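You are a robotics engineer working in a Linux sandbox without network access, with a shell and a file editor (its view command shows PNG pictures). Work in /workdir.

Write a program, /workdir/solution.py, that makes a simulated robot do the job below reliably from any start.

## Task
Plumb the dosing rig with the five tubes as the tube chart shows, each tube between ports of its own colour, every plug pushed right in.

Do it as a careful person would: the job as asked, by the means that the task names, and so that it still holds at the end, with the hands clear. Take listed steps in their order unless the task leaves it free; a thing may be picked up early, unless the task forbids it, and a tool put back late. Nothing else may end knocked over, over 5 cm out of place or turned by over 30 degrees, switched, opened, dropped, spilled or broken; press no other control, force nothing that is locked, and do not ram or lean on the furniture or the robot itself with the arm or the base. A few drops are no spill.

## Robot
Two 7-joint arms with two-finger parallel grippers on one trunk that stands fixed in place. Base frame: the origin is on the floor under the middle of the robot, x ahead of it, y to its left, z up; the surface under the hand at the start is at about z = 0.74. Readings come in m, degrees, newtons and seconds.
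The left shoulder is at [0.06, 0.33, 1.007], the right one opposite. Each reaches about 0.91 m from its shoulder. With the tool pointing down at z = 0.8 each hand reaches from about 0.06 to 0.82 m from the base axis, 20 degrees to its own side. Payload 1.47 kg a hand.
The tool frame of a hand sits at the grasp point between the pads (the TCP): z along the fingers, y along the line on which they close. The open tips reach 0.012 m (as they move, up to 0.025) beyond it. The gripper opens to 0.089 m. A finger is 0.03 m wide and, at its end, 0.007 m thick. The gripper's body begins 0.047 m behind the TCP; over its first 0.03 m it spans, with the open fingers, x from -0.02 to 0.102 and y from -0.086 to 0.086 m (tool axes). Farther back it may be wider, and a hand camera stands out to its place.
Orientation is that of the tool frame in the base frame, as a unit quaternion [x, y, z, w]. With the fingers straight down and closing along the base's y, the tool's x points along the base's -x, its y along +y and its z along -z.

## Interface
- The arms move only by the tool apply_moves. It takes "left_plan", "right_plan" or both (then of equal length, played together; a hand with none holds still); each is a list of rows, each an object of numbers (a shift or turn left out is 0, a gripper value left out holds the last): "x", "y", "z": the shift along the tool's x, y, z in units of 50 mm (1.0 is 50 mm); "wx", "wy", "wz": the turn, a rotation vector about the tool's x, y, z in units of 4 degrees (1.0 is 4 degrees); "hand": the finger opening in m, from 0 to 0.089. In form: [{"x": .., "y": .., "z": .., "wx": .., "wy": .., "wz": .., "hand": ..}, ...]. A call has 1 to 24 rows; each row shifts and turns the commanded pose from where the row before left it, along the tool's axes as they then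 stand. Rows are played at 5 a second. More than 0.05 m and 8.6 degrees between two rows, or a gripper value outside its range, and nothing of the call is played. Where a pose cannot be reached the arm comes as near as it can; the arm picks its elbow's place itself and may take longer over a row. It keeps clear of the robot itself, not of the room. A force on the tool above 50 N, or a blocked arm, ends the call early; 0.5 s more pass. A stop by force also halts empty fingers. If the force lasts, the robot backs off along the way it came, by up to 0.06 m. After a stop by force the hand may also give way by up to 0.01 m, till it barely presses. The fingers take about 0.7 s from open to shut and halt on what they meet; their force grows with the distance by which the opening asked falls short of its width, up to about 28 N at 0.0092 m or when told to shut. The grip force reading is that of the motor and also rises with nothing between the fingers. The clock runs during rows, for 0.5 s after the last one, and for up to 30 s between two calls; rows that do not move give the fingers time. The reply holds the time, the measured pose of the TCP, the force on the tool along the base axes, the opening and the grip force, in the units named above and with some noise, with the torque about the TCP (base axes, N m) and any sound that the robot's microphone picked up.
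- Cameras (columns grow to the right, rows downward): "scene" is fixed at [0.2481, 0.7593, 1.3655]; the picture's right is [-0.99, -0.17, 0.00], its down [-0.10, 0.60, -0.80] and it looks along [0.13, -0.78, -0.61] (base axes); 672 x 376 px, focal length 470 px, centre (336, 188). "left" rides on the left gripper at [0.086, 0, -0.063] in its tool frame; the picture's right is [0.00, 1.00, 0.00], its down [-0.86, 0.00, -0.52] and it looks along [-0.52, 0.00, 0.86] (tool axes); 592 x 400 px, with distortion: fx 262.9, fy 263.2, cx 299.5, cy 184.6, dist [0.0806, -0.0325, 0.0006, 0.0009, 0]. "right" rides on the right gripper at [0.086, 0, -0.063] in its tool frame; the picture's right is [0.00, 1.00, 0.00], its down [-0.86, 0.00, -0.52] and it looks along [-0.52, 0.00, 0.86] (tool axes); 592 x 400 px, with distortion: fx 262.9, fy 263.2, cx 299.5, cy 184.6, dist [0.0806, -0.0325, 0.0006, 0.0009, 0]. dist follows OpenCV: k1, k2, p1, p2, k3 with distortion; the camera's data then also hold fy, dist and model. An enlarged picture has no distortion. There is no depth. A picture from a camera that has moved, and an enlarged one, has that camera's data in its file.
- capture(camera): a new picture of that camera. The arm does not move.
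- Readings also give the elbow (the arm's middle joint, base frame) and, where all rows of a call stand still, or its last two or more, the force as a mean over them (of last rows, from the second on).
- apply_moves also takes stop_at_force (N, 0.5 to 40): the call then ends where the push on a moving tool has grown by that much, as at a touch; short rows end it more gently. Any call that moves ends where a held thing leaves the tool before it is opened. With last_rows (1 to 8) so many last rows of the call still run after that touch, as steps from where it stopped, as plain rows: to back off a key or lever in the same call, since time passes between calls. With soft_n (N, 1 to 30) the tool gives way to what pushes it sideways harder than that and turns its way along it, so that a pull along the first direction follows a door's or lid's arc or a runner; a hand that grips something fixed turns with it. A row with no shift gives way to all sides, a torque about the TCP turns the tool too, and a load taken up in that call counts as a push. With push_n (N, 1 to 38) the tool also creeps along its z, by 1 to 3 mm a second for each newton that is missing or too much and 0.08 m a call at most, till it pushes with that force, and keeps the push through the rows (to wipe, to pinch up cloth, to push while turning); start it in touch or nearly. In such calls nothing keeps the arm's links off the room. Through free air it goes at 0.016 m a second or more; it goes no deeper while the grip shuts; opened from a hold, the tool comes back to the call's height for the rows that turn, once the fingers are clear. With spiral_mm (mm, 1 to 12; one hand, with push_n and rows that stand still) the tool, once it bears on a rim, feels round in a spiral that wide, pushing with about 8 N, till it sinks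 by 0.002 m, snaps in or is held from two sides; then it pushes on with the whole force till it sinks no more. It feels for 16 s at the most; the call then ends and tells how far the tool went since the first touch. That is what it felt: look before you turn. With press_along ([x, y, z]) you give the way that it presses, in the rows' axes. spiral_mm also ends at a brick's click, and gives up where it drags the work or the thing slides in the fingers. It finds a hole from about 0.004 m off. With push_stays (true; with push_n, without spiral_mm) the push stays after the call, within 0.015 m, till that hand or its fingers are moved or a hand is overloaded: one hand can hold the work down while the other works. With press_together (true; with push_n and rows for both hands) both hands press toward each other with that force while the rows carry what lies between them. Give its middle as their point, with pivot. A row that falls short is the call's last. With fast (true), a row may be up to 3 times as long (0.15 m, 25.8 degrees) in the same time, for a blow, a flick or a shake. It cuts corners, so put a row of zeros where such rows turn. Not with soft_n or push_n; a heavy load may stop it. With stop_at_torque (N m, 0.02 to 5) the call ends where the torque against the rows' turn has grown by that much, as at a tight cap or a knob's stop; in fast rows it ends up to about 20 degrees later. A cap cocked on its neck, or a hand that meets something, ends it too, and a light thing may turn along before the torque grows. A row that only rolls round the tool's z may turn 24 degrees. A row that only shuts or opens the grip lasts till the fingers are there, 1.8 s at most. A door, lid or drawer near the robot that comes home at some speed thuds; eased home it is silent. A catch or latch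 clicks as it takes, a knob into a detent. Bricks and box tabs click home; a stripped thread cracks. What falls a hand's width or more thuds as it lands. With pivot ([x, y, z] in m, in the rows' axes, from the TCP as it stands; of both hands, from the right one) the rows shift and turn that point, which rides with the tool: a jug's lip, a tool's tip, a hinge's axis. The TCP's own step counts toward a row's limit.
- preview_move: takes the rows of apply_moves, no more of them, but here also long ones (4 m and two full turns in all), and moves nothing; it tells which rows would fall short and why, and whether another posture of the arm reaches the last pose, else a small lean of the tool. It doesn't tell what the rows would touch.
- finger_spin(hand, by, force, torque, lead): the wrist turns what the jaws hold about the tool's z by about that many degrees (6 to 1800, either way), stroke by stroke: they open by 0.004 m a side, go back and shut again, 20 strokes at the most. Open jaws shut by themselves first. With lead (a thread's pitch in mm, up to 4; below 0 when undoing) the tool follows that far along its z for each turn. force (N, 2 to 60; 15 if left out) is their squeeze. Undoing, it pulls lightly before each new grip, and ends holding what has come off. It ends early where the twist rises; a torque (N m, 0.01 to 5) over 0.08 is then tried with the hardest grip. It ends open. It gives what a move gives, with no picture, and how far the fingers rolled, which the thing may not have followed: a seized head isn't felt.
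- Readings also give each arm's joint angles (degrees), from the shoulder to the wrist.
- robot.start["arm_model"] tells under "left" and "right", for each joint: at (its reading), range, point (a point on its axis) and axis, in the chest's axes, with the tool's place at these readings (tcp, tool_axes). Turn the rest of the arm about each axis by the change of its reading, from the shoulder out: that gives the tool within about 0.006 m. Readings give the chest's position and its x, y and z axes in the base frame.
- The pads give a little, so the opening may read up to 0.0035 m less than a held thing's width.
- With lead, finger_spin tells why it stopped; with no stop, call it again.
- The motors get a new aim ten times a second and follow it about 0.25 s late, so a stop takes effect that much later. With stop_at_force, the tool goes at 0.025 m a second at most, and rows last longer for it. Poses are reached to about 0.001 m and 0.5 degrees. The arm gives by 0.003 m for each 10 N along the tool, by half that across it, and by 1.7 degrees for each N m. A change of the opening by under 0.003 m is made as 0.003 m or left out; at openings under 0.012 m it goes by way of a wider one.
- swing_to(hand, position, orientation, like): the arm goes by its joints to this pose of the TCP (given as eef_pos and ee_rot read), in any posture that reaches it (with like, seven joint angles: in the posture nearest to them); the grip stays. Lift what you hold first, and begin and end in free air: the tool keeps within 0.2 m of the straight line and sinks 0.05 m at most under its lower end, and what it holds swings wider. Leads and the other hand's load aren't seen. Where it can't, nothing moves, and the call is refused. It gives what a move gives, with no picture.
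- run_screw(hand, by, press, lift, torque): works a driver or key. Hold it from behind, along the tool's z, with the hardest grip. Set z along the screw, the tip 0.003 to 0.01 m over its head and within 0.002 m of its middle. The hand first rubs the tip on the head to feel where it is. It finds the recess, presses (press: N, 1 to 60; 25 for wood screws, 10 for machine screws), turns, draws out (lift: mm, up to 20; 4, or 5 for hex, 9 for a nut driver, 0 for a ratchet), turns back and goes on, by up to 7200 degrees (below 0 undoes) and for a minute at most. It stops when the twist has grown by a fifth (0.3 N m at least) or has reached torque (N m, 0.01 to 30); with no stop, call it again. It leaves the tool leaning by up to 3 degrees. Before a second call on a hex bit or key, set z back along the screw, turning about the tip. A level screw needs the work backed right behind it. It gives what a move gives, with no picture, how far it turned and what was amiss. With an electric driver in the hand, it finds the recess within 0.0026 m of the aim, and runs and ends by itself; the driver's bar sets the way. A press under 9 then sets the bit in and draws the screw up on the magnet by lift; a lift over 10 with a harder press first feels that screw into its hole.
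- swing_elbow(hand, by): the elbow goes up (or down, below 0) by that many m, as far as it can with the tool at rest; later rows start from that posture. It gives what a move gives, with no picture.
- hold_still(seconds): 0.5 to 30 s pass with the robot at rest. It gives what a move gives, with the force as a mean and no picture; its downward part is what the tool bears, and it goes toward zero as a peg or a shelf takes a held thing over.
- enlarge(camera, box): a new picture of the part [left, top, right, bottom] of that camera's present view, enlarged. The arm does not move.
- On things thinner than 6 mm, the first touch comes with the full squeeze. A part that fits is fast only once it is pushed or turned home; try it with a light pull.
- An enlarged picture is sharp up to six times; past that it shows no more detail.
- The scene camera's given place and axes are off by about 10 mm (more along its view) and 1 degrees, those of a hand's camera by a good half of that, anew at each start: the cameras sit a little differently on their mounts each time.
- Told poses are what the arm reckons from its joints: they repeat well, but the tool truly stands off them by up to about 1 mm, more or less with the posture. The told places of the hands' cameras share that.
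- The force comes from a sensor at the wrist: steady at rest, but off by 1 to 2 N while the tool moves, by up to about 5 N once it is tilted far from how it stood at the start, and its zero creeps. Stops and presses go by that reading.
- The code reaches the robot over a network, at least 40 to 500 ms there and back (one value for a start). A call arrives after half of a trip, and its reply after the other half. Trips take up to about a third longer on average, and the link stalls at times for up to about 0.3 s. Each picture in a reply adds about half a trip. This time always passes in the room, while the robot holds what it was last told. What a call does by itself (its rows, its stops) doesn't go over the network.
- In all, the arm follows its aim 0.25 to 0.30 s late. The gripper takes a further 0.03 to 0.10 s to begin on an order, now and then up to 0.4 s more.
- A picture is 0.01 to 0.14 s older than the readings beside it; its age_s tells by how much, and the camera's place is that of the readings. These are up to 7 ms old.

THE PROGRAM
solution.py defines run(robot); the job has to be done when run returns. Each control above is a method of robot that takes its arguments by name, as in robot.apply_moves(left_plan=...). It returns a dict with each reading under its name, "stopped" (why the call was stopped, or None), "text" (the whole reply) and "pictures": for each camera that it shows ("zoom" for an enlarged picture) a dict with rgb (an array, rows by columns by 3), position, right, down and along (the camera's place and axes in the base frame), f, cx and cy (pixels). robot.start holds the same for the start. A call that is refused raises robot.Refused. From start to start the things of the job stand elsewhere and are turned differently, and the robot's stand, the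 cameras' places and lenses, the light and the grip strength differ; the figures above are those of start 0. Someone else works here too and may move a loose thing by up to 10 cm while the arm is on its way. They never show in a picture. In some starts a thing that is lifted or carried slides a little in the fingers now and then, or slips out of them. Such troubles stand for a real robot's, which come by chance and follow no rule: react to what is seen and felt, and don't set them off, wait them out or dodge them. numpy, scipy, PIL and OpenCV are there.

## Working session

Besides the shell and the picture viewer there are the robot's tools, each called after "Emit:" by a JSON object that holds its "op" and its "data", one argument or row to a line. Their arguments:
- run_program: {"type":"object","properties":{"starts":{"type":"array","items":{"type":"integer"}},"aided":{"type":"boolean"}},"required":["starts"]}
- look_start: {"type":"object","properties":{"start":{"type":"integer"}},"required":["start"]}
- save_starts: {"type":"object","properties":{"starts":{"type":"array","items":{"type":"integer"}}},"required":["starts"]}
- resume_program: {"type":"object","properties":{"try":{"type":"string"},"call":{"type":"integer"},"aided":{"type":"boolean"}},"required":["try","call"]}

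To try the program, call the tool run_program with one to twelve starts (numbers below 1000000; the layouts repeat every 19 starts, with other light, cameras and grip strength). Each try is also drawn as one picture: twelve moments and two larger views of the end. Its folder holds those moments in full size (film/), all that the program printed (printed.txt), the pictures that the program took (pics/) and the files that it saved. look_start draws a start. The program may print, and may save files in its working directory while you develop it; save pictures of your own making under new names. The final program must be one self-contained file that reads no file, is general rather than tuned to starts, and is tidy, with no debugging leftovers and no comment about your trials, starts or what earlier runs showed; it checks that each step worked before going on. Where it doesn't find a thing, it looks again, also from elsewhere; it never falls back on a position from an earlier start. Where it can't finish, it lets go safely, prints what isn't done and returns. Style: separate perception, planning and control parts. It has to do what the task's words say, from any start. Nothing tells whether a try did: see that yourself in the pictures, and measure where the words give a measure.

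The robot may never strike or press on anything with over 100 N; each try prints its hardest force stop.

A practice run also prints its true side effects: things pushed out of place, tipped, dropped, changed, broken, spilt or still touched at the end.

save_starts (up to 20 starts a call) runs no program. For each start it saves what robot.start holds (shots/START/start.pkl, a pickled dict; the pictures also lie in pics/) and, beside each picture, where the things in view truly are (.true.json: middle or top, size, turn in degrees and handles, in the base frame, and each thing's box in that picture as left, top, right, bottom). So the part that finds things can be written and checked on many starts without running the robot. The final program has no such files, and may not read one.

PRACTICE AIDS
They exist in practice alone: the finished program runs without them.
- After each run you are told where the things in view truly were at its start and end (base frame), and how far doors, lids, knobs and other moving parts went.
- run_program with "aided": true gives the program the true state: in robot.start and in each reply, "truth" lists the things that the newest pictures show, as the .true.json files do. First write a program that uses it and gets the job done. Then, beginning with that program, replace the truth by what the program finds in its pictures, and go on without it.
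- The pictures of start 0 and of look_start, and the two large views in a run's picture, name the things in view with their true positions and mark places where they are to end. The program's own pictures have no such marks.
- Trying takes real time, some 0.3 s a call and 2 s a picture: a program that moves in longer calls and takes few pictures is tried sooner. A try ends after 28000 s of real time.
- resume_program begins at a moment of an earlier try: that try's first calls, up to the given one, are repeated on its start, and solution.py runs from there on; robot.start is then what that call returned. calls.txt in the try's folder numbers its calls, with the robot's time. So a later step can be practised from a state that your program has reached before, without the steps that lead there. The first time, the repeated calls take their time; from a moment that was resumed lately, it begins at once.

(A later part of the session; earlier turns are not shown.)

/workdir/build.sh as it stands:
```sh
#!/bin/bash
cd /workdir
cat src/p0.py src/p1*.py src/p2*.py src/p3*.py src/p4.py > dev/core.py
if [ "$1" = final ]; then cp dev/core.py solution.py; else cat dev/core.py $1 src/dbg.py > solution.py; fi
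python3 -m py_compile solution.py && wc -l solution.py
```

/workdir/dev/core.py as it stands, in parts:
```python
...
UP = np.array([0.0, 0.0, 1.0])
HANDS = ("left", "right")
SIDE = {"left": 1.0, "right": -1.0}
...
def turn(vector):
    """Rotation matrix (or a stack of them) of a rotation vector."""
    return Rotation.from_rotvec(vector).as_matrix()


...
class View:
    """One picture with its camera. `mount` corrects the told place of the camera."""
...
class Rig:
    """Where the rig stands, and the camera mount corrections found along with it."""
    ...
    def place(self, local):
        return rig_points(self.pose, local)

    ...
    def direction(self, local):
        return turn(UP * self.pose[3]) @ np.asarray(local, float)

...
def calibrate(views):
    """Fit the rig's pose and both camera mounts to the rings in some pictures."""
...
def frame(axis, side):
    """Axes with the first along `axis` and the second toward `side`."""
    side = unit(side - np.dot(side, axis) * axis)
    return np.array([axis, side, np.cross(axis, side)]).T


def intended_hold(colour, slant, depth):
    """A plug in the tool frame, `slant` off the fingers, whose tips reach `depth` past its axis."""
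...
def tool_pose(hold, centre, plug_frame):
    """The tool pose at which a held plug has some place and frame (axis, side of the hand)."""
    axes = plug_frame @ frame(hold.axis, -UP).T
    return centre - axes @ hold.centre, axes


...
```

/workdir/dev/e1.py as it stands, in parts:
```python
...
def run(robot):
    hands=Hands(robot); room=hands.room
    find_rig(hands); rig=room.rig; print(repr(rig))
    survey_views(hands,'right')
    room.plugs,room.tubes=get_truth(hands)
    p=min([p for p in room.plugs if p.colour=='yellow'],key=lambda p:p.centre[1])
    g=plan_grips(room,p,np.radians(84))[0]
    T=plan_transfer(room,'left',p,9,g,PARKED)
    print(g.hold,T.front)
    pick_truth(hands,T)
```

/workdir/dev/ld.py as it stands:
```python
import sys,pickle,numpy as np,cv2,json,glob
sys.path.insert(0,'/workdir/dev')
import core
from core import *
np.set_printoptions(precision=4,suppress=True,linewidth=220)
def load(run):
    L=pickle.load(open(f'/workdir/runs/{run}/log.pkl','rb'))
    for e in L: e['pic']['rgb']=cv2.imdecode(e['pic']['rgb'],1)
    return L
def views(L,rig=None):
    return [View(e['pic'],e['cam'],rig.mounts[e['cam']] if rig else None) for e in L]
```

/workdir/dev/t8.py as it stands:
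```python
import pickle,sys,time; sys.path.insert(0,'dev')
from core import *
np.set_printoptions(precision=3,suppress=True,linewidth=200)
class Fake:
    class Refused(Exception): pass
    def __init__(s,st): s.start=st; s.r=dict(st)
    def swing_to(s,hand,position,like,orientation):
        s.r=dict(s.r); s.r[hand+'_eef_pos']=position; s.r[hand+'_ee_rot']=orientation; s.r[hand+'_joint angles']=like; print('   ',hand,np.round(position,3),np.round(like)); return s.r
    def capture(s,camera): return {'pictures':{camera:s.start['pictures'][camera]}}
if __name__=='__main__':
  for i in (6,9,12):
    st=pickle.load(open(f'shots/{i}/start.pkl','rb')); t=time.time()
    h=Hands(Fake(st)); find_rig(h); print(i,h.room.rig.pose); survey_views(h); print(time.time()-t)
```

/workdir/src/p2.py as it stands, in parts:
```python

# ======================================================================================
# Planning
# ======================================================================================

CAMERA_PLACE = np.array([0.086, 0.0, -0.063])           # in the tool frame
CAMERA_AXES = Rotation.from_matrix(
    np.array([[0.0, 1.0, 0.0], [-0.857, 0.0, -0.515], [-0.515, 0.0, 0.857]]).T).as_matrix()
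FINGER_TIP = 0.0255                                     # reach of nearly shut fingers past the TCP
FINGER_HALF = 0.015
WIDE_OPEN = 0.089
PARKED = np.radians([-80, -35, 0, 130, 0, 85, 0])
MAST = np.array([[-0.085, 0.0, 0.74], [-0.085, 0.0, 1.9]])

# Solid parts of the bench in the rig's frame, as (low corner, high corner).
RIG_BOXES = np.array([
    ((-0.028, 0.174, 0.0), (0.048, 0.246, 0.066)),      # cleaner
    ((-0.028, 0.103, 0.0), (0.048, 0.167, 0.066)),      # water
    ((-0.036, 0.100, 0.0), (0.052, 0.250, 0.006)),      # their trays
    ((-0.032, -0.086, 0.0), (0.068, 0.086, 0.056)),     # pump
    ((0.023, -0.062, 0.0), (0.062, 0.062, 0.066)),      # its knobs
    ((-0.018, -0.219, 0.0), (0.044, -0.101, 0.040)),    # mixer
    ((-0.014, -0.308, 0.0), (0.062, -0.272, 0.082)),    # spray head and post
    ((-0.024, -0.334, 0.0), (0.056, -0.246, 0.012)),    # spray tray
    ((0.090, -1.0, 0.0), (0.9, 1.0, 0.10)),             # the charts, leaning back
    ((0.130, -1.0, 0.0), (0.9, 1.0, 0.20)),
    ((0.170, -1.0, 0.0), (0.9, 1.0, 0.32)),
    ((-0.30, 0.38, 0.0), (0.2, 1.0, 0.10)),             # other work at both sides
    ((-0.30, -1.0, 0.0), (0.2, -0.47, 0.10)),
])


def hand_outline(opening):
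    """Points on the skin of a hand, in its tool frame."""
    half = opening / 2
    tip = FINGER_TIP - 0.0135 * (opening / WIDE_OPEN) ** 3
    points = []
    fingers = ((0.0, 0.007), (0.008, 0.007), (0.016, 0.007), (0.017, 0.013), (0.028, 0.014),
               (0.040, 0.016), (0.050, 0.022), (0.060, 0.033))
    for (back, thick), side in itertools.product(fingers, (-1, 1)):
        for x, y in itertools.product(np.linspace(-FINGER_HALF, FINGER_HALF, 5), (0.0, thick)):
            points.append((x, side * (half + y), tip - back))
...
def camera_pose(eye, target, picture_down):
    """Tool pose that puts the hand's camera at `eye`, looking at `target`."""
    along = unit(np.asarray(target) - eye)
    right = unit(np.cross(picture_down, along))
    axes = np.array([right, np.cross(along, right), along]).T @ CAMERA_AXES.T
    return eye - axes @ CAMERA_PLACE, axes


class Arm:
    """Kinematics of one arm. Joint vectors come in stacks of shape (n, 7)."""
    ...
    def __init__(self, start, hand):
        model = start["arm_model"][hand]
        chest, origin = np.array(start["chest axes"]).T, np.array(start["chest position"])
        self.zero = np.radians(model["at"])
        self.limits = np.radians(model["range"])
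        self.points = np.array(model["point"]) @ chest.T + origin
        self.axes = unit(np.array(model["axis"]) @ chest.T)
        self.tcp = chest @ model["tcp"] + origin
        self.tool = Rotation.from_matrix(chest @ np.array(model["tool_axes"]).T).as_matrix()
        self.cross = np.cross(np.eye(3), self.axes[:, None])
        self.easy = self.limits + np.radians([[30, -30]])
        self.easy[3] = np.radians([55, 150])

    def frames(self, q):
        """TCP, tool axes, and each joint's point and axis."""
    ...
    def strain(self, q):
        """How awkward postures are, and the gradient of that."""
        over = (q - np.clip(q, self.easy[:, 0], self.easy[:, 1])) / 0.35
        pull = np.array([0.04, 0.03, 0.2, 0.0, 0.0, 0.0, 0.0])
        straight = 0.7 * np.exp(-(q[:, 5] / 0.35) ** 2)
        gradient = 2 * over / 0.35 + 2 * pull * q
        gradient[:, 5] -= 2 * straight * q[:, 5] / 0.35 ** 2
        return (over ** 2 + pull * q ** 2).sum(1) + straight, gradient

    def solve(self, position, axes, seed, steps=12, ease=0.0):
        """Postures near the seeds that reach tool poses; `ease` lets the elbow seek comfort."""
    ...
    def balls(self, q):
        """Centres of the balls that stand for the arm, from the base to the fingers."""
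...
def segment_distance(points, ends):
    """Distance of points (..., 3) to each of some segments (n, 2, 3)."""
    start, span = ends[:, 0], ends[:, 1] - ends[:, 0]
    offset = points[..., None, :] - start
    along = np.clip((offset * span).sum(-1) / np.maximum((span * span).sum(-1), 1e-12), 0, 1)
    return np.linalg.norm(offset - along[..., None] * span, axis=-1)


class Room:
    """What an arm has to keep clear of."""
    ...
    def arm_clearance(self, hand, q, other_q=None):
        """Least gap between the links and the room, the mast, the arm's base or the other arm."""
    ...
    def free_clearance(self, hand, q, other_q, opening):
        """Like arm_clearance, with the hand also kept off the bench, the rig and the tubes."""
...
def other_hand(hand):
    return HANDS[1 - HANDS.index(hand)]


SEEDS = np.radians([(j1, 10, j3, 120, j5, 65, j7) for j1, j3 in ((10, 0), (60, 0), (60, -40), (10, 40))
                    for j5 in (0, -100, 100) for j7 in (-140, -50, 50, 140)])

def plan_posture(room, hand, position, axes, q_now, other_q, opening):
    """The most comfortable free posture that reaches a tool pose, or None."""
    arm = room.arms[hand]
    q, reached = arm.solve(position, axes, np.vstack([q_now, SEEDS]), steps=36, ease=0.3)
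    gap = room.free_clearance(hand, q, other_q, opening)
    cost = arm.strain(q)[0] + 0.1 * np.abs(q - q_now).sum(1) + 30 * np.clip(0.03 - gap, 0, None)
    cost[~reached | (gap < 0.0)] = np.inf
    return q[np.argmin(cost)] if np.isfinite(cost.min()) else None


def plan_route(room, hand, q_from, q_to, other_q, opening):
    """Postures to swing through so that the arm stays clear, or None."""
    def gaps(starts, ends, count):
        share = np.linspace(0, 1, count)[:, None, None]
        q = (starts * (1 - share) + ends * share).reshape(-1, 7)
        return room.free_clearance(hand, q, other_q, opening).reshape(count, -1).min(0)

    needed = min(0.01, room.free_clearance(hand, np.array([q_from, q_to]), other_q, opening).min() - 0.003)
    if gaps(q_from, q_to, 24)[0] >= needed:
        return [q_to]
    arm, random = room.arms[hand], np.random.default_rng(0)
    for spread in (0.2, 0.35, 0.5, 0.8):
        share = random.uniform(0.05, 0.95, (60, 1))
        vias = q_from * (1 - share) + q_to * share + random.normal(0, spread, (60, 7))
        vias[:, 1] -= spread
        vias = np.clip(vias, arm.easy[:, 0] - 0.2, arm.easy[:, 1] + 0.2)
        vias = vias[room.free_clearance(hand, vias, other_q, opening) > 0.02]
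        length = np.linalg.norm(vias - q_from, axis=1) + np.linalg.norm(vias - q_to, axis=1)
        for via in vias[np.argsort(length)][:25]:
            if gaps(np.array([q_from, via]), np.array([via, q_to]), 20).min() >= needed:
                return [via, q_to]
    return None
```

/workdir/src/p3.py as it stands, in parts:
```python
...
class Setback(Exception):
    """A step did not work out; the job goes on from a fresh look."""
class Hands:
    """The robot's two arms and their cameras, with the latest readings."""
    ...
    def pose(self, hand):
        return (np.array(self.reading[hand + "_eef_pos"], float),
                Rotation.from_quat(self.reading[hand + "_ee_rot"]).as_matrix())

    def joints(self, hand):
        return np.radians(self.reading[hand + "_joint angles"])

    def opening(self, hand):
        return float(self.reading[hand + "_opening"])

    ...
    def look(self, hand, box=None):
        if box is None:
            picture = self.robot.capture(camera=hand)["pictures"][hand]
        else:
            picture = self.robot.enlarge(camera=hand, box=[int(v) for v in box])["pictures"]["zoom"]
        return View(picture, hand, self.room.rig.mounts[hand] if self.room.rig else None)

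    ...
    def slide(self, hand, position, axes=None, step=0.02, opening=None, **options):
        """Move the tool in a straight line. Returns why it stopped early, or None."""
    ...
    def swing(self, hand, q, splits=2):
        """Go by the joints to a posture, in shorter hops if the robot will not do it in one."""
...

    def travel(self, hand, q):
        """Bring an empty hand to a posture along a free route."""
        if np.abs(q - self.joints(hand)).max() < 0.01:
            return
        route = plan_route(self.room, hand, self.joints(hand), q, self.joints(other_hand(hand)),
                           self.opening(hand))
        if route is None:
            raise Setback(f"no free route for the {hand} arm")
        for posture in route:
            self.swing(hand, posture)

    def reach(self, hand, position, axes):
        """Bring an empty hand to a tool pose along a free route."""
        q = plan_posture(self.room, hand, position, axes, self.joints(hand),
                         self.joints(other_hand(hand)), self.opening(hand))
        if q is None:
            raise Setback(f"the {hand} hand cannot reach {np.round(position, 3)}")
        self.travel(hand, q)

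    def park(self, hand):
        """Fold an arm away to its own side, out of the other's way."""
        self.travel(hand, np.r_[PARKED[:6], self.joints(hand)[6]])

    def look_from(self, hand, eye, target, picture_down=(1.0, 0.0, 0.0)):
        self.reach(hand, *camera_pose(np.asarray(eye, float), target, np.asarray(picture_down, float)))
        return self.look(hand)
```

```bash
cd /workdir; python3 - <<'E'
s=open('src/p2.py').read()
old=s[s.index('def plan_posture'):s.index('def plan_route')]
new='''def plan_posture(room, hand, poses, q_now, other_q, opening):
    """The most comfortable free posture for one of some (position, axes, cost), or None."""
    arm, seeds = room.arms[hand], np.vstack([q_now, SEEDS])
    positions, axes, cost = (np.repeat(np.array(part), len(seeds), axis=0) for part in zip(*poses))
    q, reached = arm.solve(positions, axes, np.tile(seeds, (len(poses), 1)), steps=36, ease=0.3)
    gap = room.free_clearance(hand, q, other_q, opening)
    cost = cost + arm.strain(q)[0] + 0.08 * np.abs(q - q_now).sum(1) + 30 * np.clip(0.03 - gap, 0, None)
    cost[~reached | (gap < 0.0)] = np.inf
    return q[np.argmin(cost)] if np.isfinite(cost.min()) else None


'''
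s=s.replace(old,new)
s=s.replace("pull = np.array([0.04, 0.03, 0.2, 0.0, 0.0, 0.0, 0.0])","pull = np.array([0.05, 0.03, 0.3, 0.0, 0.02, 0.0, 0.0])")
open('src/p2.py','w').write(s)
s=open('src/p3.py').read()
old=s[s.index('    def travel(self'):]
new='''    def travel(self, hand, q):
        """Bring an empty hand to a posture along a free route; the other arm makes way if need be."""
        if np.abs(q - self.joints(hand)).max() < 0.06:
            return
        other = other_hand(hand)
        route = plan_route(self.room, hand, self.joints(hand), q, self.joints(other), self.opening(hand))
        if route is None and not self.parked(other) and not is_parked(q):
            self.park(other)
            route = plan_route(self.room, hand, self.joints(hand), q, self.joints(other), self.opening(hand))
        if route is None:
            raise Setback(f"no free route for the {hand} arm")
        for posture in route:
            self.swing(hand, posture)

    def parked(self, hand):
        return is_parked(self.joints(hand))

    def park(self, hand):
        """Fold an arm away to its own side, out of the other's way."""
        if not self.parked(hand):
            self.travel(hand, np.r_[PARKED[:6], np.clip(self.joints(hand)[6], -2.5, 2.5)])

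    def look_from(self, hand, eye, target, picture_down):
        """Take a picture from a place; the camera may be rolled if that suits the arm."""
        poses = [(*camera_pose(eye, target, turn(UP * roll) @ picture_down), 1.5 * abs(roll))
                 for roll in (0.0, -0.35, 0.35, -0.8, 0.8)]
        q = plan_posture(self.room, hand, poses, self.joints(hand), PARKED, self.opening(hand))
        if q is None:
            raise Setback(f"the {hand} camera cannot get to {np.round(eye, 2)}")
        if self.room.arm_clearance(hand, q[None], self.joints(other_hand(hand)))[0] < 0.015:
            self.park(other_hand(hand))
        self.travel(hand, q)
        return self.look(hand)
'''
s=s.replace(old,new)
open('src/p3.py','w').write(s)
s=open('src/p2.py').read()
s=s.replace('''SEEDS = np.radians([(j1, 10''','''def is_parked(q):
    return np.abs(q - PARKED)[:6].max() < 0.3


SEEDS = np.radians([(j1, 10''')
open('src/p2.py','w').write(s)
open('src/p4.py','w').write('''

# ======================================================================================
# The job
# ======================================================================================

# Camera stations as (eye, target, the picture's down) in the rig's frame, for the left hand;
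# the right hand's are mirrored about the middle of the row.
CALIBRATION_STATIONS = (
    ((-0.08, 0.10, 0.27), (0.02, 0.06, 0.05), (1.0, 0.0, 0.0)),
    ((-0.03, -0.02, 0.26), (-0.02, 0.12, 0.05), (0.0, 1.0, 0.0)),
    ((0.02, 0.08, 0.26), (-0.05, 0.08, 0.05), (-1.0, 0.0, 0.0)),
    ((-0.03, 0.20, 0.26), (-0.02, 0.08, 0.05), (0.0, -1.0, 0.0)),
)
SURVEY_STATIONS = (
    ((-0.02, 0.13, 0.36), (-0.15, 0.13, 0.0), (-1.0, 0.0, 0.0)),
    ((-0.19, 0.16, 0.35), (-0.12, 0.15, 0.0), (1.0, 0.0, 0.0)),
)


def tour(hands, hand, stations):
    """Pictures from those of some stations that a hand can get to."""
    rig, views = hands.room.rig, []
    mirror, middle = np.array([1.0, SIDE[hand], 1.0]), np.array([0.0, -0.04, 0.0])
    for eye, target, picture_down in stations:
        try:
            views.append(hands.look_from(hand, rig.place(middle + mirror * eye), rig.place(middle + mirror * target),
                                         rig.direction(mirror * picture_down)))
        except Setback as setback:
            print("a view was left out:", setback)
    return views


def find_rig(hands):
    """Find the rig, then view it with each hand turned several ways to calibrate the cameras."""
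    views = [View(hands.robot.start["pictures"][hand], hand) for hand in HANDS]
    rig = calibrate(views)
    for x, hand in itertools.product((0.52, 0.62, 0.42), HANDS):
        if rig is None:
            views.append(hands.look_from(hand, np.array([x - 0.12, 0.1 * SIDE[hand], 1.10]),
                                         np.array([x, 0.0, 0.79]), np.array([1.0, 0.0, 0.0])))
            rig = calibrate(views)
    if rig is None:
        raise Setback("the rig is not in sight")
    hands.room.rig = rig
    for hand in HANDS:
        hands.park(other_hand(hand))
        views += tour(hands, hand, CALIBRATION_STATIONS)
    hands.room.rig = calibrate(views) or rig


def survey_views(hands):
    order = sorted(HANDS, key=hands.parked)
    return [view for hand in order for view in tour(hands, hand, SURVEY_STATIONS)]
''')
s=open('dev/e1.py').read().replace("survey_views(hands,'right')","survey_views(hands)")
open('dev/e1.py','w').write(s)
E
cat dev/aid.py dev/e1.py > dev/x.py; ./build.sh dev/x.py; python3 dev/t8.py
```

```text
1010 solution.py
    right [ 0.112 -0.624  1.078] [ -80.  -35.    0.  130.    0.   85. -139.]
    left [ 0.476 -0.005  0.938] [  19.   14.   16.  106.   10.   61. -150.]
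    left [ 0.451 -0.023  0.941] [ 36.  12.   8. 106.  -6.  62. -43.]
    left [ 0.428 -0.012  0.92 ] [ 38.   4.   8. 124. -14.  45.  55.]
    left [0.451 0.024 0.935] [ 34.   6.   6. 116.  -4.  57. 132.]
    left [0.112 0.624 1.078] [-80. -35.   0. 130.   0.  85. 132.]
    right [ 0.477 -0.178  0.938] [ 111.  -40.  -84.  121.  -29.   69. -139.]
    right [ 0.452 -0.16   0.941] [ 28.  -7.  -3. 130.  -5.  56. -63.]
    right [ 0.429 -0.172  0.92 ] [ 26. -17.  -0. 146.  -8.  40.  31.]
    right [ 0.452 -0.207  0.935] [ 18. -11.   1. 134.  -2.  54. 109.]
6 [ 0.478 -0.051  0.74   0.006]
    right [ 0.387 -0.222  1.021] [ 18. -35.   2. 142.  -3.  62.  21.]
    right [ 0.349 -0.249  1.002] [  74.  -32.  -52.  127.  -14.   91. -148.]
    left [0.386 0.038 1.021] [ 37. -14.   8. 125.  -7.  61.  48.]
    left [0.347 0.066 1.002] [  35.   -4.    0.  115.   13.   85. -148.]
1.819136142730713
    right [ 0.112 -0.624  1.078] [ -80.  -35.    0.  130.    0.   85. -141.]
    left [0.628 0.145 0.938] [ -25.   42.   57.   81.  -23.   76. -150.]
    left [0.603 0.127 0.941] [ 18.  21.   5.  94.  -6.  63. -65.]
    left [0.58  0.138 0.92 ] [ 18.  11.   4. 115.  -8.  43.  27.]
    left [0.603 0.174 0.935] [ 14.  18.   3. 100.  -4.  60. 109.]
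    left [0.112 0.624 1.078] [-80. -35.   0. 130.   0.  85. 109.]
    right [ 0.629 -0.028  0.938] [   3.   43.   35.   67.  -11.   77. -149.]
    right [ 0.604 -0.01   0.941] [ 25.  33.   9.  77.  -9.  70. -54.]
    right [ 0.581 -0.022  0.92 ] [ 27.  21.   6. 101. -12.  48.  40.]
    right [ 0.604 -0.057  0.935] [ 24.  27.   5.  86.  -5.  65. 120.]
9 [0.63  0.098 0.74  0.007]
    right [ 0.539 -0.072  1.022] [ 26.   5.   5. 105.  -7.  61.  33.]
    right [ 0.501 -0.1    1.002] [  -3.   22.   33.   85.   -1.   93. -151.]
    left [0.537 0.188 1.022] [ 15.  -4.   3. 116.  -4.  58.  20.]
    left [0.499 0.215 1.002] [ -45.   26.   70.   95.  -14.   94. -152.]
1.9007461071014404
    right [ 0.112 -0.624  1.078] [ -80.  -35.    0.  130.    0.   85. -140.]
    left [0.476 0.192 0.938] [-100.  -87.   64.  115.   79.  124.  143.]
    left [0.464 0.219 1.187] [-34. -36.  31. 115.  28.  73.   1.]
    left [0.451 0.173 0.941] [ 18.  -9.   5. 131.  -3.  56. -64.]
    left [0.428 0.184 0.92 ] [ 19. -19.   5. 148.  -5.  40.  28.]
    left [0.451 0.22  0.935] [ 15. -12.   2. 135.  -2.  54. 108.]
    left [0.112 0.624 1.078] [-80. -35.   0. 130.   0.  85. 108.]
    right [0.477 0.018 0.938] [  16.   16.   22.  104.    7.   61. -148.]
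    right [0.452 0.036 0.941] [ 37.  14.   8. 104.  -6.  62. -42.]
    right [0.429 0.024 0.92 ] [ 39.   5.   8. 122. -14.  45.  56.]
    right [ 0.453 -0.011  0.935] [ 34.   8.   6. 113.  -4.  58. 132.]
12 [0.479 0.144 0.74  0.009]
    right [ 0.388 -0.026  1.021] [ 38. -12.   8. 123.  -7.  61.  48.]
    right [ 0.35  -0.054  1.002] [  34.   -2.    2.  113.   13.   85. -148.]
    left [0.386 0.234 1.021] [ 13. -36.   4. 143.  -1.  63.  18.]
    left [0.348 0.261 1.002] [  73.  -34.  -52.  128.  -15.   92. -148.]
1.752364158630371
```

```bash
cd /workdir; python3 - <<'E'
s=open('src/p2.py').read()
s=s.replace("self.easy[3] = np.radians([55, 150])","self.easy[:4] = np.radians([(-90, 90), (-42, 70), (-70, 70), (55, 150)])")
open('src/p2.py','w').write(s)
s=open('src/p3.py').read()
s=s.replace("1.5 * abs(roll))","0.7 * abs(roll))")
open('src/p3.py','w').write(s)
E
./build.sh dev/x.py; python3 dev/t8.py | tail -17
```

```text
1010 solution.py
1.9041318893432617
    right [ 0.112 -0.624  1.078] [ -80.  -35.    0.  130.    0.   85. -140.]
    left [0.476 0.192 0.938] [-86. -47.  80. 118.  54.  88. 155.]
    left [0.451 0.173 0.941] [ 18.  -9.   5. 131.  -3.  56. -64.]
    left [0.428 0.184 0.92 ] [ 19. -19.   5. 148.  -5.  40.  28.]
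    left [0.451 0.22  0.935] [ 15. -12.   2. 135.  -2.  54. 108.]
    left [0.112 0.624 1.078] [-80. -35.   0. 130.   0.  85. 108.]
    right [0.477 0.018 0.938] [  16.   16.   22.  104.    7.   61. -148.]
    right [0.452 0.036 0.941] [ 37.  14.   8. 104.  -6.  62. -42.]
    right [0.429 0.024 0.92 ] [ 39.   5.   8. 122. -14.  45.  56.]
    right [ 0.453 -0.011  0.935] [ 34.   8.   6. 113.  -4.  58. 132.]
12 [0.479 0.144 0.74  0.009]
    right [ 0.388 -0.026  1.021] [ 38. -12.   8. 123.  -7.  61.  48.]
    right [ 0.35  -0.054  1.002] [  34.   -2.    2.  113.   13.   85. -148.]
    left [0.386 0.234 1.021] [ 13. -36.   4. 143.  -1.  63.  18.]
    left [0.345 0.275 1.001] [  42.  -28.  -35.  132.    0.   86. -148.]
1.829580545425415
```

Emit:
{"op": "run_program", "data": {
  "starts": [0],
  "aided": true
}}

```text
start 0: the program crashed; ended at 78 s after 47 calls; force stops 0; side effects: do yellow tube4 b is still touched; picture: runs/010_start0/film.png
truly, at the start (base frame, m): green tube middle [0.272, 0.068, 0.744]; green tube plug middle [0.291, 0.224, 0.747], turned -7.0 degrees; green tube plug middle [0.25, -0.087, 0.748], turned -175.0 degrees; blue tube middle [0.26, -0.07, 0.743]; blue tube plug middle [0.254, 0.087, 0.747], turned 173.0 degrees; blue tube plug middle [0.268, -0.227, 0.747], turned 22.0 degrees; green tube middle [0.332, 0.103, 0.743]; green tube plug middle [0.334, 0.26, 0.747], turned 178.0 degrees; green tube plug middle [0.331, -0.054, 0.747], turned 1.0 degrees; blue tube middle [0.339, -0.037, 0.743]; blue tube plug middle [0.346, 0.12, 0.747], turned 173.0 degrees; blue tube plug middle [0.333, -0.194, 0.747], turned 4.0 degrees; yellow tube middle [0.391, 0.171, 0.743]; yellow tube plug middle [0.382, 0.328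, 0.747], turned 177.0 degrees; yellow tube plug middle [0.401, 0.014, 0.747], turned 8.0 degrees; purple carpet specimen middle [0.36, 0.525, 0.745], turned -92.0 degrees
truly, at the end (base frame, m): green tube middle [0.272, 0.068, 0.744]; green tube plug middle [0.291, 0.224, 0.747], turned -7.0 degrees; green tube plug middle [0.25, -0.087, 0.748], turned -175.0 degrees; blue tube middle [0.26, -0.07, 0.743]; blue tube plug middle [0.254, 0.087, 0.747], turned 173.0 degrees; blue tube plug middle [0.268, -0.227, 0.747], turned 22.0 degrees; green tube middle [0.332, 0.103, 0.743]; green tube plug middle [0.334, 0.26, 0.747], turned 178.0 degrees; green tube plug middle [0.331, -0.054, 0.747], turned 1.0 degrees; blue tube middle [0.339, -0.037, 0.743]; blue tube plug middle [0.346, 0.12, 0.747], turned 173.0 degrees; blue tube plug middle [0.333, -0.194, 0.747], turned 4.0 degrees; yellow tube middle [0.429, -0.026, 0.855]; yellow tube plug middle [0.431, 0.091, 0.757], turned -41.0 degrees; yellow tube plug middle [0.396, -0.141, 0.865], turned -163.0 degrees; white felt pad middle [0.43, -0.43, 0.755], turned -87.0 degrees
Rig(pose=array([0.4774, 0.0953, 0.7402, 0.0047]), mounts={'left': array([-0.0042,  0.0009, -0.0013,  0.0055, -0.0001,  0.0001]), 'right': array([-0.0092, -0.0061,  0.0103, -0.0018, -0.0038, -0.0161])})
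Plug(colour='yellow', centre=array([-0.0059,  0.    ,  0.0215]), axis=array([-0.9945,  0.    ,  0.1045]), port=None, partner=None, tube=None, burden=0) [-1.     -0.0047  0.    ]
touch stopped in row 4 (left hand): the force on the tool changed by as much as was asked; the commanded pose now lies on the row's line, as far along as the tool got 0.0017225208070200705 [-0.7  0.5  0.4]
opening 0.0148
calls 43 wall 57 cpu 3
Traceback (most recent call last):
  File "solution.py", line 816, in swing
    self.call("swing_to", hand=hand, position=tcp.tolist(), like=np.degrees(q).tolist(),
    ~~~~~~~~~^^^^^^^^^^^^^^^^^^^^^^^^^^^^^^^^^^^^^^^^^^^^^^^^^^^^^^^^^^^^^^^^^^^^^^^^^^^
  File "solution.py", line 767, in call
    raise Setback(f"{name} refused: {refusal}") from None
<run_path>.Setback: swing_to refused: it found no way there; nothing moved

During handling of the above exception, another exception occurred:

Traceback (most recent call last):
  File "solution.py", line 1007, in run
    try: _run(SPY)
         ~~~~^^^^^
  File "solution.py", line 976, in run
    pick_truth(hands,T)
    ~~~~~~~~~~^^^^^^^^^
  File "solution.py", line 964, in pick_truth
    for q in T.carry[2::2]: hands.swing(hand,q)
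                            ~~~~~~~~~~~^^^^^^^^
  File "solution.py", line 821, in swing
    self.swing(hand, q, splits - 1)
    ~~~~~~~~~~^^^^^^^^^^^^^^^^^^^^^
  File "solution.py", line 821, in swing
    self.swing(hand, q, splits - 1)
    ~~~~~~~~~~^^^^^^^^^^^^^^^^^^^^^
  File "solution.py", line 825, in swing
    raise Setback(f"the {hand} arm fell short: {self.reading['stopped']}")
<run_path>.Setback: the left arm fell short: None
```

```bash
cd /workdir; tail -32 runs/010_start0/trace.txt | cut -c1-420
```

```text
16 capture {'camera': 'right'} view 6
17 swing_to right t 32.2 w21+1.2 [0.4515, -0.0539, 0.9349] q [29, 3, 7, 120, -3, 56, 128] F [-0.1, 0.2, -0.2] o 0.0887 {} []
18 capture {'camera': 'right'} view 7
19 swing_to right t 36.3 w24+1.7 [0.386, -0.0747, 1.0223] q [32, -19, 8, 130, -5, 61, 42] F [0.0, 0.4, -0.2] o 0.0887 {} []
20 capture {'camera': 'right'} view 8
21 swing_to right t 41.4 w26+2.3 [0.3477, -0.1032, 1.002] q [45, -8, -13, 119, 10, 85, -151] F [0.1, 0.0, -0.1] o 0.0887 {} []
22 capture {'camera': 'right'} view 9
23 swing_to left t 44.9 w29+1.7 [0.3845, 0.1847, 1.0211] q [18, -33, 7, 141, -1, 62, 25] F [0.2, 0.0, -0.2] o 0.0887 {} []
24 capture {'camera': 'left'} view 10
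25 swing_to left t 49.6 w32+2.2 [0.3436, 0.2262, 1.0007] q [36, -24, -23, 132, 7, 84, -147] F [-0.2, 0.3, -0.1] o 0.0887 {} []
26 capture {'camera': 'left'} view 11
27 swing_to right t 53.6 w35+2.0 [0.1116, -0.6247, 1.0778] q [-80, -35, 0, 130, 0, 85, -143] F [-0.3, 0.0, -0.1] o 0.0887 {} []
28 apply_moves left t 54.9 w37+0.6 [0.3437, 0.2261, 1.0008] q [36, -24, -23, 132, 7, 84, -147] F [-0.1, 0.5, 0.0] o 0.0355 {} []
29 swing_to left t 61.3 w38+3.3 [0.399, 0.0278, 0.8225] q [43, 8, -3, 135, 8, 33, 132] F [-0.2, 0.1, -0.1] o 0.0355 {} []
30 capture {'camera': 'left'} view 12
31 enlarge {'camera': 'left', 'box': [225, 135, 375, 235]} view 13
32 apply_moves left t 63.4 w42+0.7 [0.3998, 0.0226, 0.7758] q [43, 15, -2, 135, 10, 25, 130] F [-0.2, -0.1, 0.1] o 0.0355 {} []
33 apply_moves left t 65.3 w43+0.8 [0.4001, 0.022, 0.766] q [43, 17, -2, 135, 11, 24, 130] F [-0.7, 0.5, 0.4] o 0.0355 {'stop_at_force': 3} ["stopped in row 4 (left hand): the force on the tool changed by as much as was asked; the commanded pose now lies on the row's line, as far along as the tool got"]
34 apply_moves left t 66.3 w44+0.5 [0.4002, 0.022, 0.7673] q [43, 17, -2, 135, 11, 24, 130] F [-0.6, 0.2, 0.0] o 0.0355 {} []
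35 apply_moves left t 67.5 w44+0.7 [0.4002, 0.022, 0.7673] q [43, 17, -2, 135, 11, 24, 130] F [-0.4, 0.1, -0.1] o 0.0148 {} []
36 enlarge {'camera': 'left', 'box': [250, 200, 350, 300]} view 14
37 apply_moves left t 69.0 w46+1.2 [0.3993, 0.0219, 0.7921] q [44, 13, -2, 135, 9, 28, 131] F [0.0, 0.3, -0.2] o 0.0148 {} []
38 enlarge {'camera': 'left', 'box': [250, 200, 350, 300]} view 15
39 swing_to left t 71.0 w48+1.7 [0.3819, -0.0171, 0.8338] q [76, 12, -22, 129, -25, 40, 152] F [-0.1, -0.4, 0.2] o 0.0148 {} []
40 swing_to left t 72.4 w50+1.6 [0.373, -0.0925, 0.8691] q [74, 21, -5, 113, -49, 61, 157] F [-0.1, -0.3, 1.1] o 0.0148 {} []
REFUSED swing_to it found no way there; nothing moved
41 swing_to left t 73.9 w51+1.4 [0.3799, -0.1246, 0.8758] q [72, 28, 2, 107, -62, 70, 154] F [-0.4, -0.6, 0.6] o 0.0148 {} []
REFUSED swing_to it found no way there; nothing moved
REFUSED swing_to it found no way there; nothing moved
42 apply_moves left t 76.5 w53+2.3 [0.3809, -0.1439, 0.8805] q [117, 43, -52, 107, -36, 52, 137] F [-0.7, -0.4, 0.6] o 0.0148 {} []
REFUSED swing_to it found no way there; nothing moved
43 apply_moves left t 77.7 w56+0.7 [0.381, -0.1438, 0.8805] q [117, 43, -52, 107, -36, 52, 137] F [-0.7, -0.2, 0.4] o 0.0148 {} ['left hand out of reach, approached as far as the arm can: row 1 (row 1: the arm would meet the other arm; short by 0.011 m and 3.0 degrees)']
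```

View /workdir/runs/010_start0/film.png

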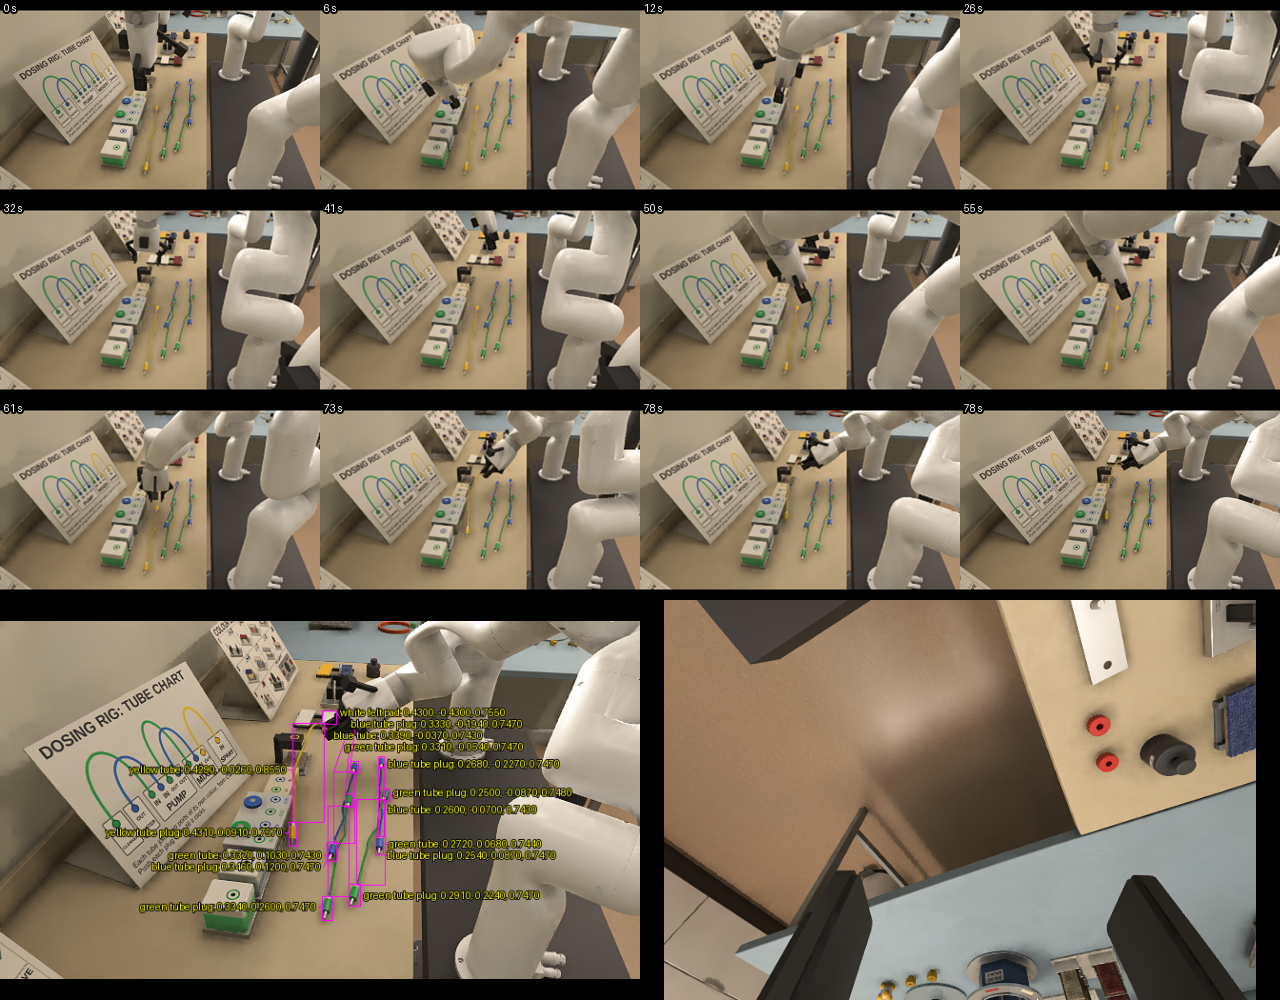

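```bash
cd /workdir/dev; cat > t11.py <<'E'
from ld import *
st=pickle.load(open("/workdir/shots/0/start.pkl",'rb'))
room=Room({h:Arm(st,h) for h in HANDS})
o=room.arms['right'].balls(np.radians([[-80,-35,0,130,0,85,-143]]))[0]
print(o[:8])
for q in ([74,21,-5,113,-49,61,157],[72,28,2,107,-62,70,154],[117,43,-52,107,-36,52,137],[68,41,10,103,-101,82,143],[65,32,-1,125,-110,70,159]):
    b=room.arms['left'].balls(np.radians([q]))[0]
    g=np.linalg.norm(b[:,None]-o,axis=-1)-Arm.BALL_RADII[:,None]-Arm.BALL_RADII
    i,j=np.unravel_index(g.argmin(),g.shape); print(q,g.min().round(3),i,j,b[i],o[j],'wrist',b[9],'elbow',b[4])
E
python3 t11.py; cd ..; grep -n "q \[" runs/007_start0/*.txt | tail -5 | cut -c1-200; cat runs/010_start0/calls.txt | tail -8 | cut -c1-400
```

```text
[[ 0.0601 -0.3301  0.857 ]
 [ 0.0601 -0.3301  1.007 ]
 [ 0.0499 -0.2722  1.091 ]
 [ 0.0397 -0.2142  1.175 ]
 [ 0.0384 -0.2069  1.2771]
 [ 0.0469 -0.2553  1.3507]
 [ 0.0608 -0.3338  1.3437]
 [ 0.0746 -0.4123  1.3367]]
[74, 21, -5, 113, -49, 61, 157] 0.088 10 2 [ 0.2169 -0.1652  1.0493] [ 0.0499 -0.2722  1.091 ] wrist [ 0.2181 -0.0957  1.0801] elbow [0.1067 0.1833 1.2618]
[72, 28, 2, 107, -62, 70, 154] 0.064 10 2 [ 0.1904 -0.1944  1.0114] [ 0.0499 -0.2722  1.091 ] wrist [ 0.1952 -0.1315  1.0538] elbow [0.115  0.1545 1.2411]
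[117, 43, -52, 107, -36, 52, 137] 0.038 7 3 [ 0.0984 -0.0612  1.1194] [ 0.0397 -0.2142  1.175 ] wrist [ 0.1778 -0.1379  1.0332] elbow [-0.0047  0.112   1.1993]
[68, 41, 10, 103, -101, 82, 143] 0.062 10 0 [ 0.1747 -0.1978  0.9059] [ 0.0601 -0.3301  0.857 ] wrist [ 0.179  -0.1517  0.9662] elbow [0.1381 0.1121 1.1942]
[65, 32, -1, 125, -110, 70, 159] 0.17 7 3 [0.2121 0.0145 1.0716] [ 0.0397 -0.2142  1.175 ] wrist [ 0.2371 -0.0342  0.9428] elbow [0.1451 0.1493 1.2277]
36 67.7 s enlarge
37 69.0 s apply_moves
38 69.2 s enlarge
39 71.0 s swing_to
40 72.4 s swing_to
41 73.9 s swing_to
42 76.5 s apply_moves
43 77.7 s apply_moves
```

```bash
cd /workdir/dev; cat > t11.py <<'E'
from ld import *
st=pickle.load(open("/workdir/shots/0/start.pkl",'rb'))
room=Room({h:Arm(st,h) for h in HANDS})
def chain(h,q):
    tcp,tool,pts,ax=room.arms[h].frames(np.radians([q])); return np.vstack([pts[0],tcp])
o=chain('right',[-80,-35,0,130,0,85,-143]); print(o)
print(np.array(st['arm_model']['right']['point']))
for q in ([74,21,-5,113,-49,61,157],[72,28,2,107,-62,70,154],[71,31,5,104,-68,74,153],[117,43,-52,107,-36,52,137]):
    b=chain('left',q); print(q); print(b)
    s=np.linspace(0,1,30)[:,None]
    D=np.zeros((7,7))
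    for i in range(7):
        P=b[i]*(1-s)+b[i+1]*s
        D[i]=segment_distance(P,np.stack([o[:-1],o[1:]],1)).min(0)
    print(D[3:,:4].round(3))
E
python3 t11.py; grep -rn "preview" /workdir/runs/*/printed.txt | head -5 | cut -c1-600
```

```text
[[ 0.0601 -0.3301  1.007 ]
 [ 0.0601 -0.3301  1.007 ]
 [ 0.0309 -0.1646  1.247 ]
 [ 0.0384 -0.2069  1.2771]
 [ 0.0989 -0.5496  1.3245]
 [ 0.0989 -0.5496  1.3245]
 [ 0.1121 -0.6245  1.2275]
 [ 0.1121 -0.6245  1.0778]]
[[ 0.06   -0.33    0.    ]
 [ 0.06   -0.33    0.    ]
 [ 0.0305 -0.3527  0.2906]
 [ 0.0696 -0.3183  0.2973]
 [ 0.3335 -0.0866  0.2987]
 [ 0.3335 -0.0866  0.2987]
 [ 0.3906 -0.0365  0.2016]]
[74, 21, -5, 113, -49, 61, 157]
[[ 0.0599  0.3299  1.007 ]
 [ 0.0599  0.3299  1.007 ]
 [ 0.0888  0.229   1.2806]
 [ 0.1067  0.1833  1.2618]
 [ 0.2181 -0.0957  1.0801]
 [ 0.2181 -0.0957  1.0801]
 [ 0.2761 -0.1379  0.9799]
 [ 0.3693 -0.0948  0.8708]]
[[0.292 0.233 0.244 0.28 ]
 [0.292 0.233 0.26  0.289]
 [0.285 0.233 0.26  0.289]
 [0.29  0.283 0.364 0.387]]
[72, 28, 2, 107, -62, 70, 154]
[[ 0.0599  0.3299  1.007 ]
 [ 0.0599  0.3299  1.007 ]
 [ 0.1024  0.1991  1.2657]
 [ 0.115   0.1545  1.2411]
 [ 0.1952 -0.1315  1.0538]
 [ 0.1952 -0.1315  1.0538]
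 [ 0.2635 -0.1662  0.9573]
 [ 0.3786 -0.1216  0.8724]]
[[0.245 0.203 0.229 0.267]
 [0.245 0.203 0.256 0.283]
 [0.244 0.203 0.256 0.283]
 [0.266 0.264 0.371 0.393]]
[71, 31, 5, 104, -68, 74, 153]
[[ 0.0599  0.3299  1.007 ]
 [ 0.0599  0.3299  1.007 ]
 [ 0.109   0.1873  1.2582]
 [ 0.1193  0.1434  1.2312]
 [ 0.1868 -0.1463  1.0446]
 [ 0.1868 -0.1463  1.0446]
 [ 0.2608 -0.1802  0.952 ]
 [ 0.3846 -0.1384  0.8788]]
[[0.226 0.191 0.225 0.263]
 [0.226 0.191 0.256 0.282]
 [0.226 0.191 0.256 0.282]
 [0.256 0.256 0.374 0.395]]
[117, 43, -52, 107, -36, 52, 137]
[[ 0.0599  0.3299  1.007 ]
 [ 0.0599  0.3299  1.007 ]
 [-0.0308  0.1519  1.2213]
 [-0.0047  0.112   1.1993]
 [ 0.1778 -0.1379  1.0332]
 [ 0.1778 -0.1379  1.0332]
 [ 0.2633 -0.1801  0.9552]
 [ 0.3861 -0.1376  0.8807]]
[[0.227 0.192 0.207 0.254]
 [0.227 0.194 0.261 0.289]
 [0.227 0.194 0.261 0.289]
 [0.258 0.257 0.373 0.394]]
```

```bash
cd /workdir; sed -i 's/PARKED = np.radians(\[-80, -35, 0, 130, 0, 85, 0\])/PARKED = np.radians([-90, -5, 0, 110, 0, 105, 0])/' src/p2.py
cat > dev/e2.py <<'E'

def run(robot):
    hands=Hands(robot); room=hands.room
    room.rig=Rig(np.array([0.9,0,0.74,0]),{h:np.zeros(6) for h in HANDS})
    arm=room.arms['left']
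    def level(az,pitch=6):
        front=np.array([-np.cos(np.radians(az)),np.sin(np.radians(az)),0])
        return tool_pose(intended_hold('x',np.radians(90-pitch),0.006),np.zeros(3),frame(-UP,front))[1]
    # look to the left side
    p,R=camera_pose(np.array([0.3,0.35,1.2]),np.array([0.05,0.9,1.15]),-UP)
    q=plan_posture(room,'left',[(p,R,0)],hands.joints('left'),hands.joints('right'),0.089)
    if q is not None: hands.travel('left',q); hands.look('left')
    hands.park('right')
    q0,ok=arm.solve(np.array([0.58,0.0,0.90]),level(0),np.radians([[60,40,10,100,-105,75,145]]),30,0.3)
    hands.travel('left',q0[0])
    for az,start,end in [(0,(0.50,0.0,0.9),(0.50,-0.4,0.9)),(0,(0.46,0.0,0.9),(0.46,-0.4,0.9)),(25,(0.47,-0.05,0.9),(0.47,-0.45,0.9)),(45,(0.47,-0.05,0.9),(0.47,-0.45,0.9)),
                         (0,(0.58,-0.25,0.9),(0.40,-0.25,0.9)),(0,(0.58,0.0,0.9),(0.25,0.0,0.9)),(0,(0.55,0.05,0.9),(0.30,0.15,0.9)),(0,(0.50,0.0,0.9),(0.47,0.3,0.9))]:
        try:
            hands.swing('left',q0[0])
            q,ok=arm.solve(np.array(start),level(az),q0,30,0.3); hands.swing('left',q[0])
            hands.slide('left',np.array(end),level(az))
            t=[l for l in hands.reading['text'].split('\n') if 'reach' in l]
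            print(az,end,hands.pose('left')[0],np.degrees(hands.joints('left')).round(1).tolist(),str(t)[-120:])
        except Setback as e: print(az,start,e)
E
./build.sh dev/e2.py
```

```text
971 solution.py
```

Emit:
{"op": "run_program", "data": {
  "starts": [9],
  "aided": true
}}

```text
start 9: the program ran to its end; ended at 81 s after 35 calls; force stops 0; side effects: none; picture: runs/011_start9/film.png
truly, at the start (base frame, m): green tube middle [0.414, 0.028, 0.744]; green tube plug middle [0.39, 0.183, 0.747], turned -176.0 degrees; green tube plug middle [0.461, -0.121, 0.747], turned 20.0 degrees; blue tube middle [0.422, -0.078, 0.744]; blue tube plug middle [0.453, 0.071, 0.752], turned 66.0 degrees; blue tube plug middle [0.447, -0.23, 0.747], turned -162.0 degrees; green tube middle [0.452, 0.12, 0.743]; green tube plug middle [0.429, 0.275, 0.747], turned 179.0 degrees; green tube plug middle [0.476, -0.035, 0.747], turned 18.0 degrees; blue tube middle [0.497, -0.045, 0.743]; blue tube plug middle [0.501, 0.112, 0.747], turned 174.0 degrees; blue tube plug middle [0.495, -0.202, 0.747], turned 5.0 degrees; yellow tube middle [0.551, 0.143, 0.743]; yellow tube plug middle [0.56, 0.3, 0.747], turned 170.0 degrees; yellow tube plug middle [0.542, -0.014, 0.747], turned 1.0 degrees
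truly, at the end (base frame, m): green tube middle [0.414, 0.028, 0.744]; green tube plug middle [0.461, -0.121, 0.747], turned 20.0 degrees; blue tube middle [0.422, -0.078, 0.744]; blue tube plug middle [0.447, -0.23, 0.747], turned -162.0 degrees; green tube middle [0.452, 0.12, 0.743]; green tube plug middle [0.429, 0.275, 0.747], turned 179.0 degrees; green tube plug middle [0.476, -0.035, 0.747], turned 18.0 degrees; blue tube middle [0.497, -0.045, 0.743]; blue tube plug middle [0.501, 0.112, 0.747], turned 174.0 degrees; blue tube plug middle [0.495, -0.202, 0.747], turned 5.0 degrees; yellow tube middle [0.551, 0.143, 0.743]; yellow tube plug middle [0.56, 0.3, 0.747], turned 170.0 degrees; yellow tube plug middle [0.542, -0.014, 0.747], turned 1.0 degrees
0 (0.5, -0.4, 0.9) [ 0.5016 -0.3576  0.8996] [62.9, 90.3, 58.8, 24.1, -146.7, 83.1, 102.0] ut of reach, approached as far as the arm can: row 19 (row 19: the arm is stretched; short by 0.021 m and 0.0 degrees)']
0 (0.46, -0.4, 0.9) [ 0.4609 -0.3342  0.8991] [47.1, 84.5, 68.8, 59.7, -154.5, 101.6, 106.9] , approached as far as the arm can: row 18 (row 18: the arm would meet the other arm; short by 0.01 m and 0.0 degrees)']
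25 (0.47, -0.45, 0.9) [ 0.4709 -0.4468  0.9007] [59.9, 91.4, 64.6, 24.6, -157.8, 57.2, 99.8] []
45 (0.47, -0.45, 0.9) [ 0.4669 -0.4499  0.8998] [42.5, 79.6, 54.2, 50.9, -161.8, 40.4, 113.0] []
0 (0.4, -0.25, 0.9) [ 0.4194 -0.2498  0.9001] [71.7, 45.6, 7.3, 91.0, -99.2, 79.6, 135.7] []
0 (0.25, 0.0, 0.9) [ 0.2505 -0.0003  0.8985] [45.8, 19.2, 54.1, 146.7, -85.7, 102.0, 160.1] []
0 (0.3, 0.15, 0.9) [0.3012 0.1513 0.8988] [53.8, -15.6, 36.6, 176.4, -86.3, 75.2, 163.4] []
0 (0.47, 0.3, 0.9) [0.468  0.3003 0.8994] [18.5, -11.1, -10.8, 173.5, -171.2, 67.0, 175.3] []
calls 31 wall 44 cpu 1
```

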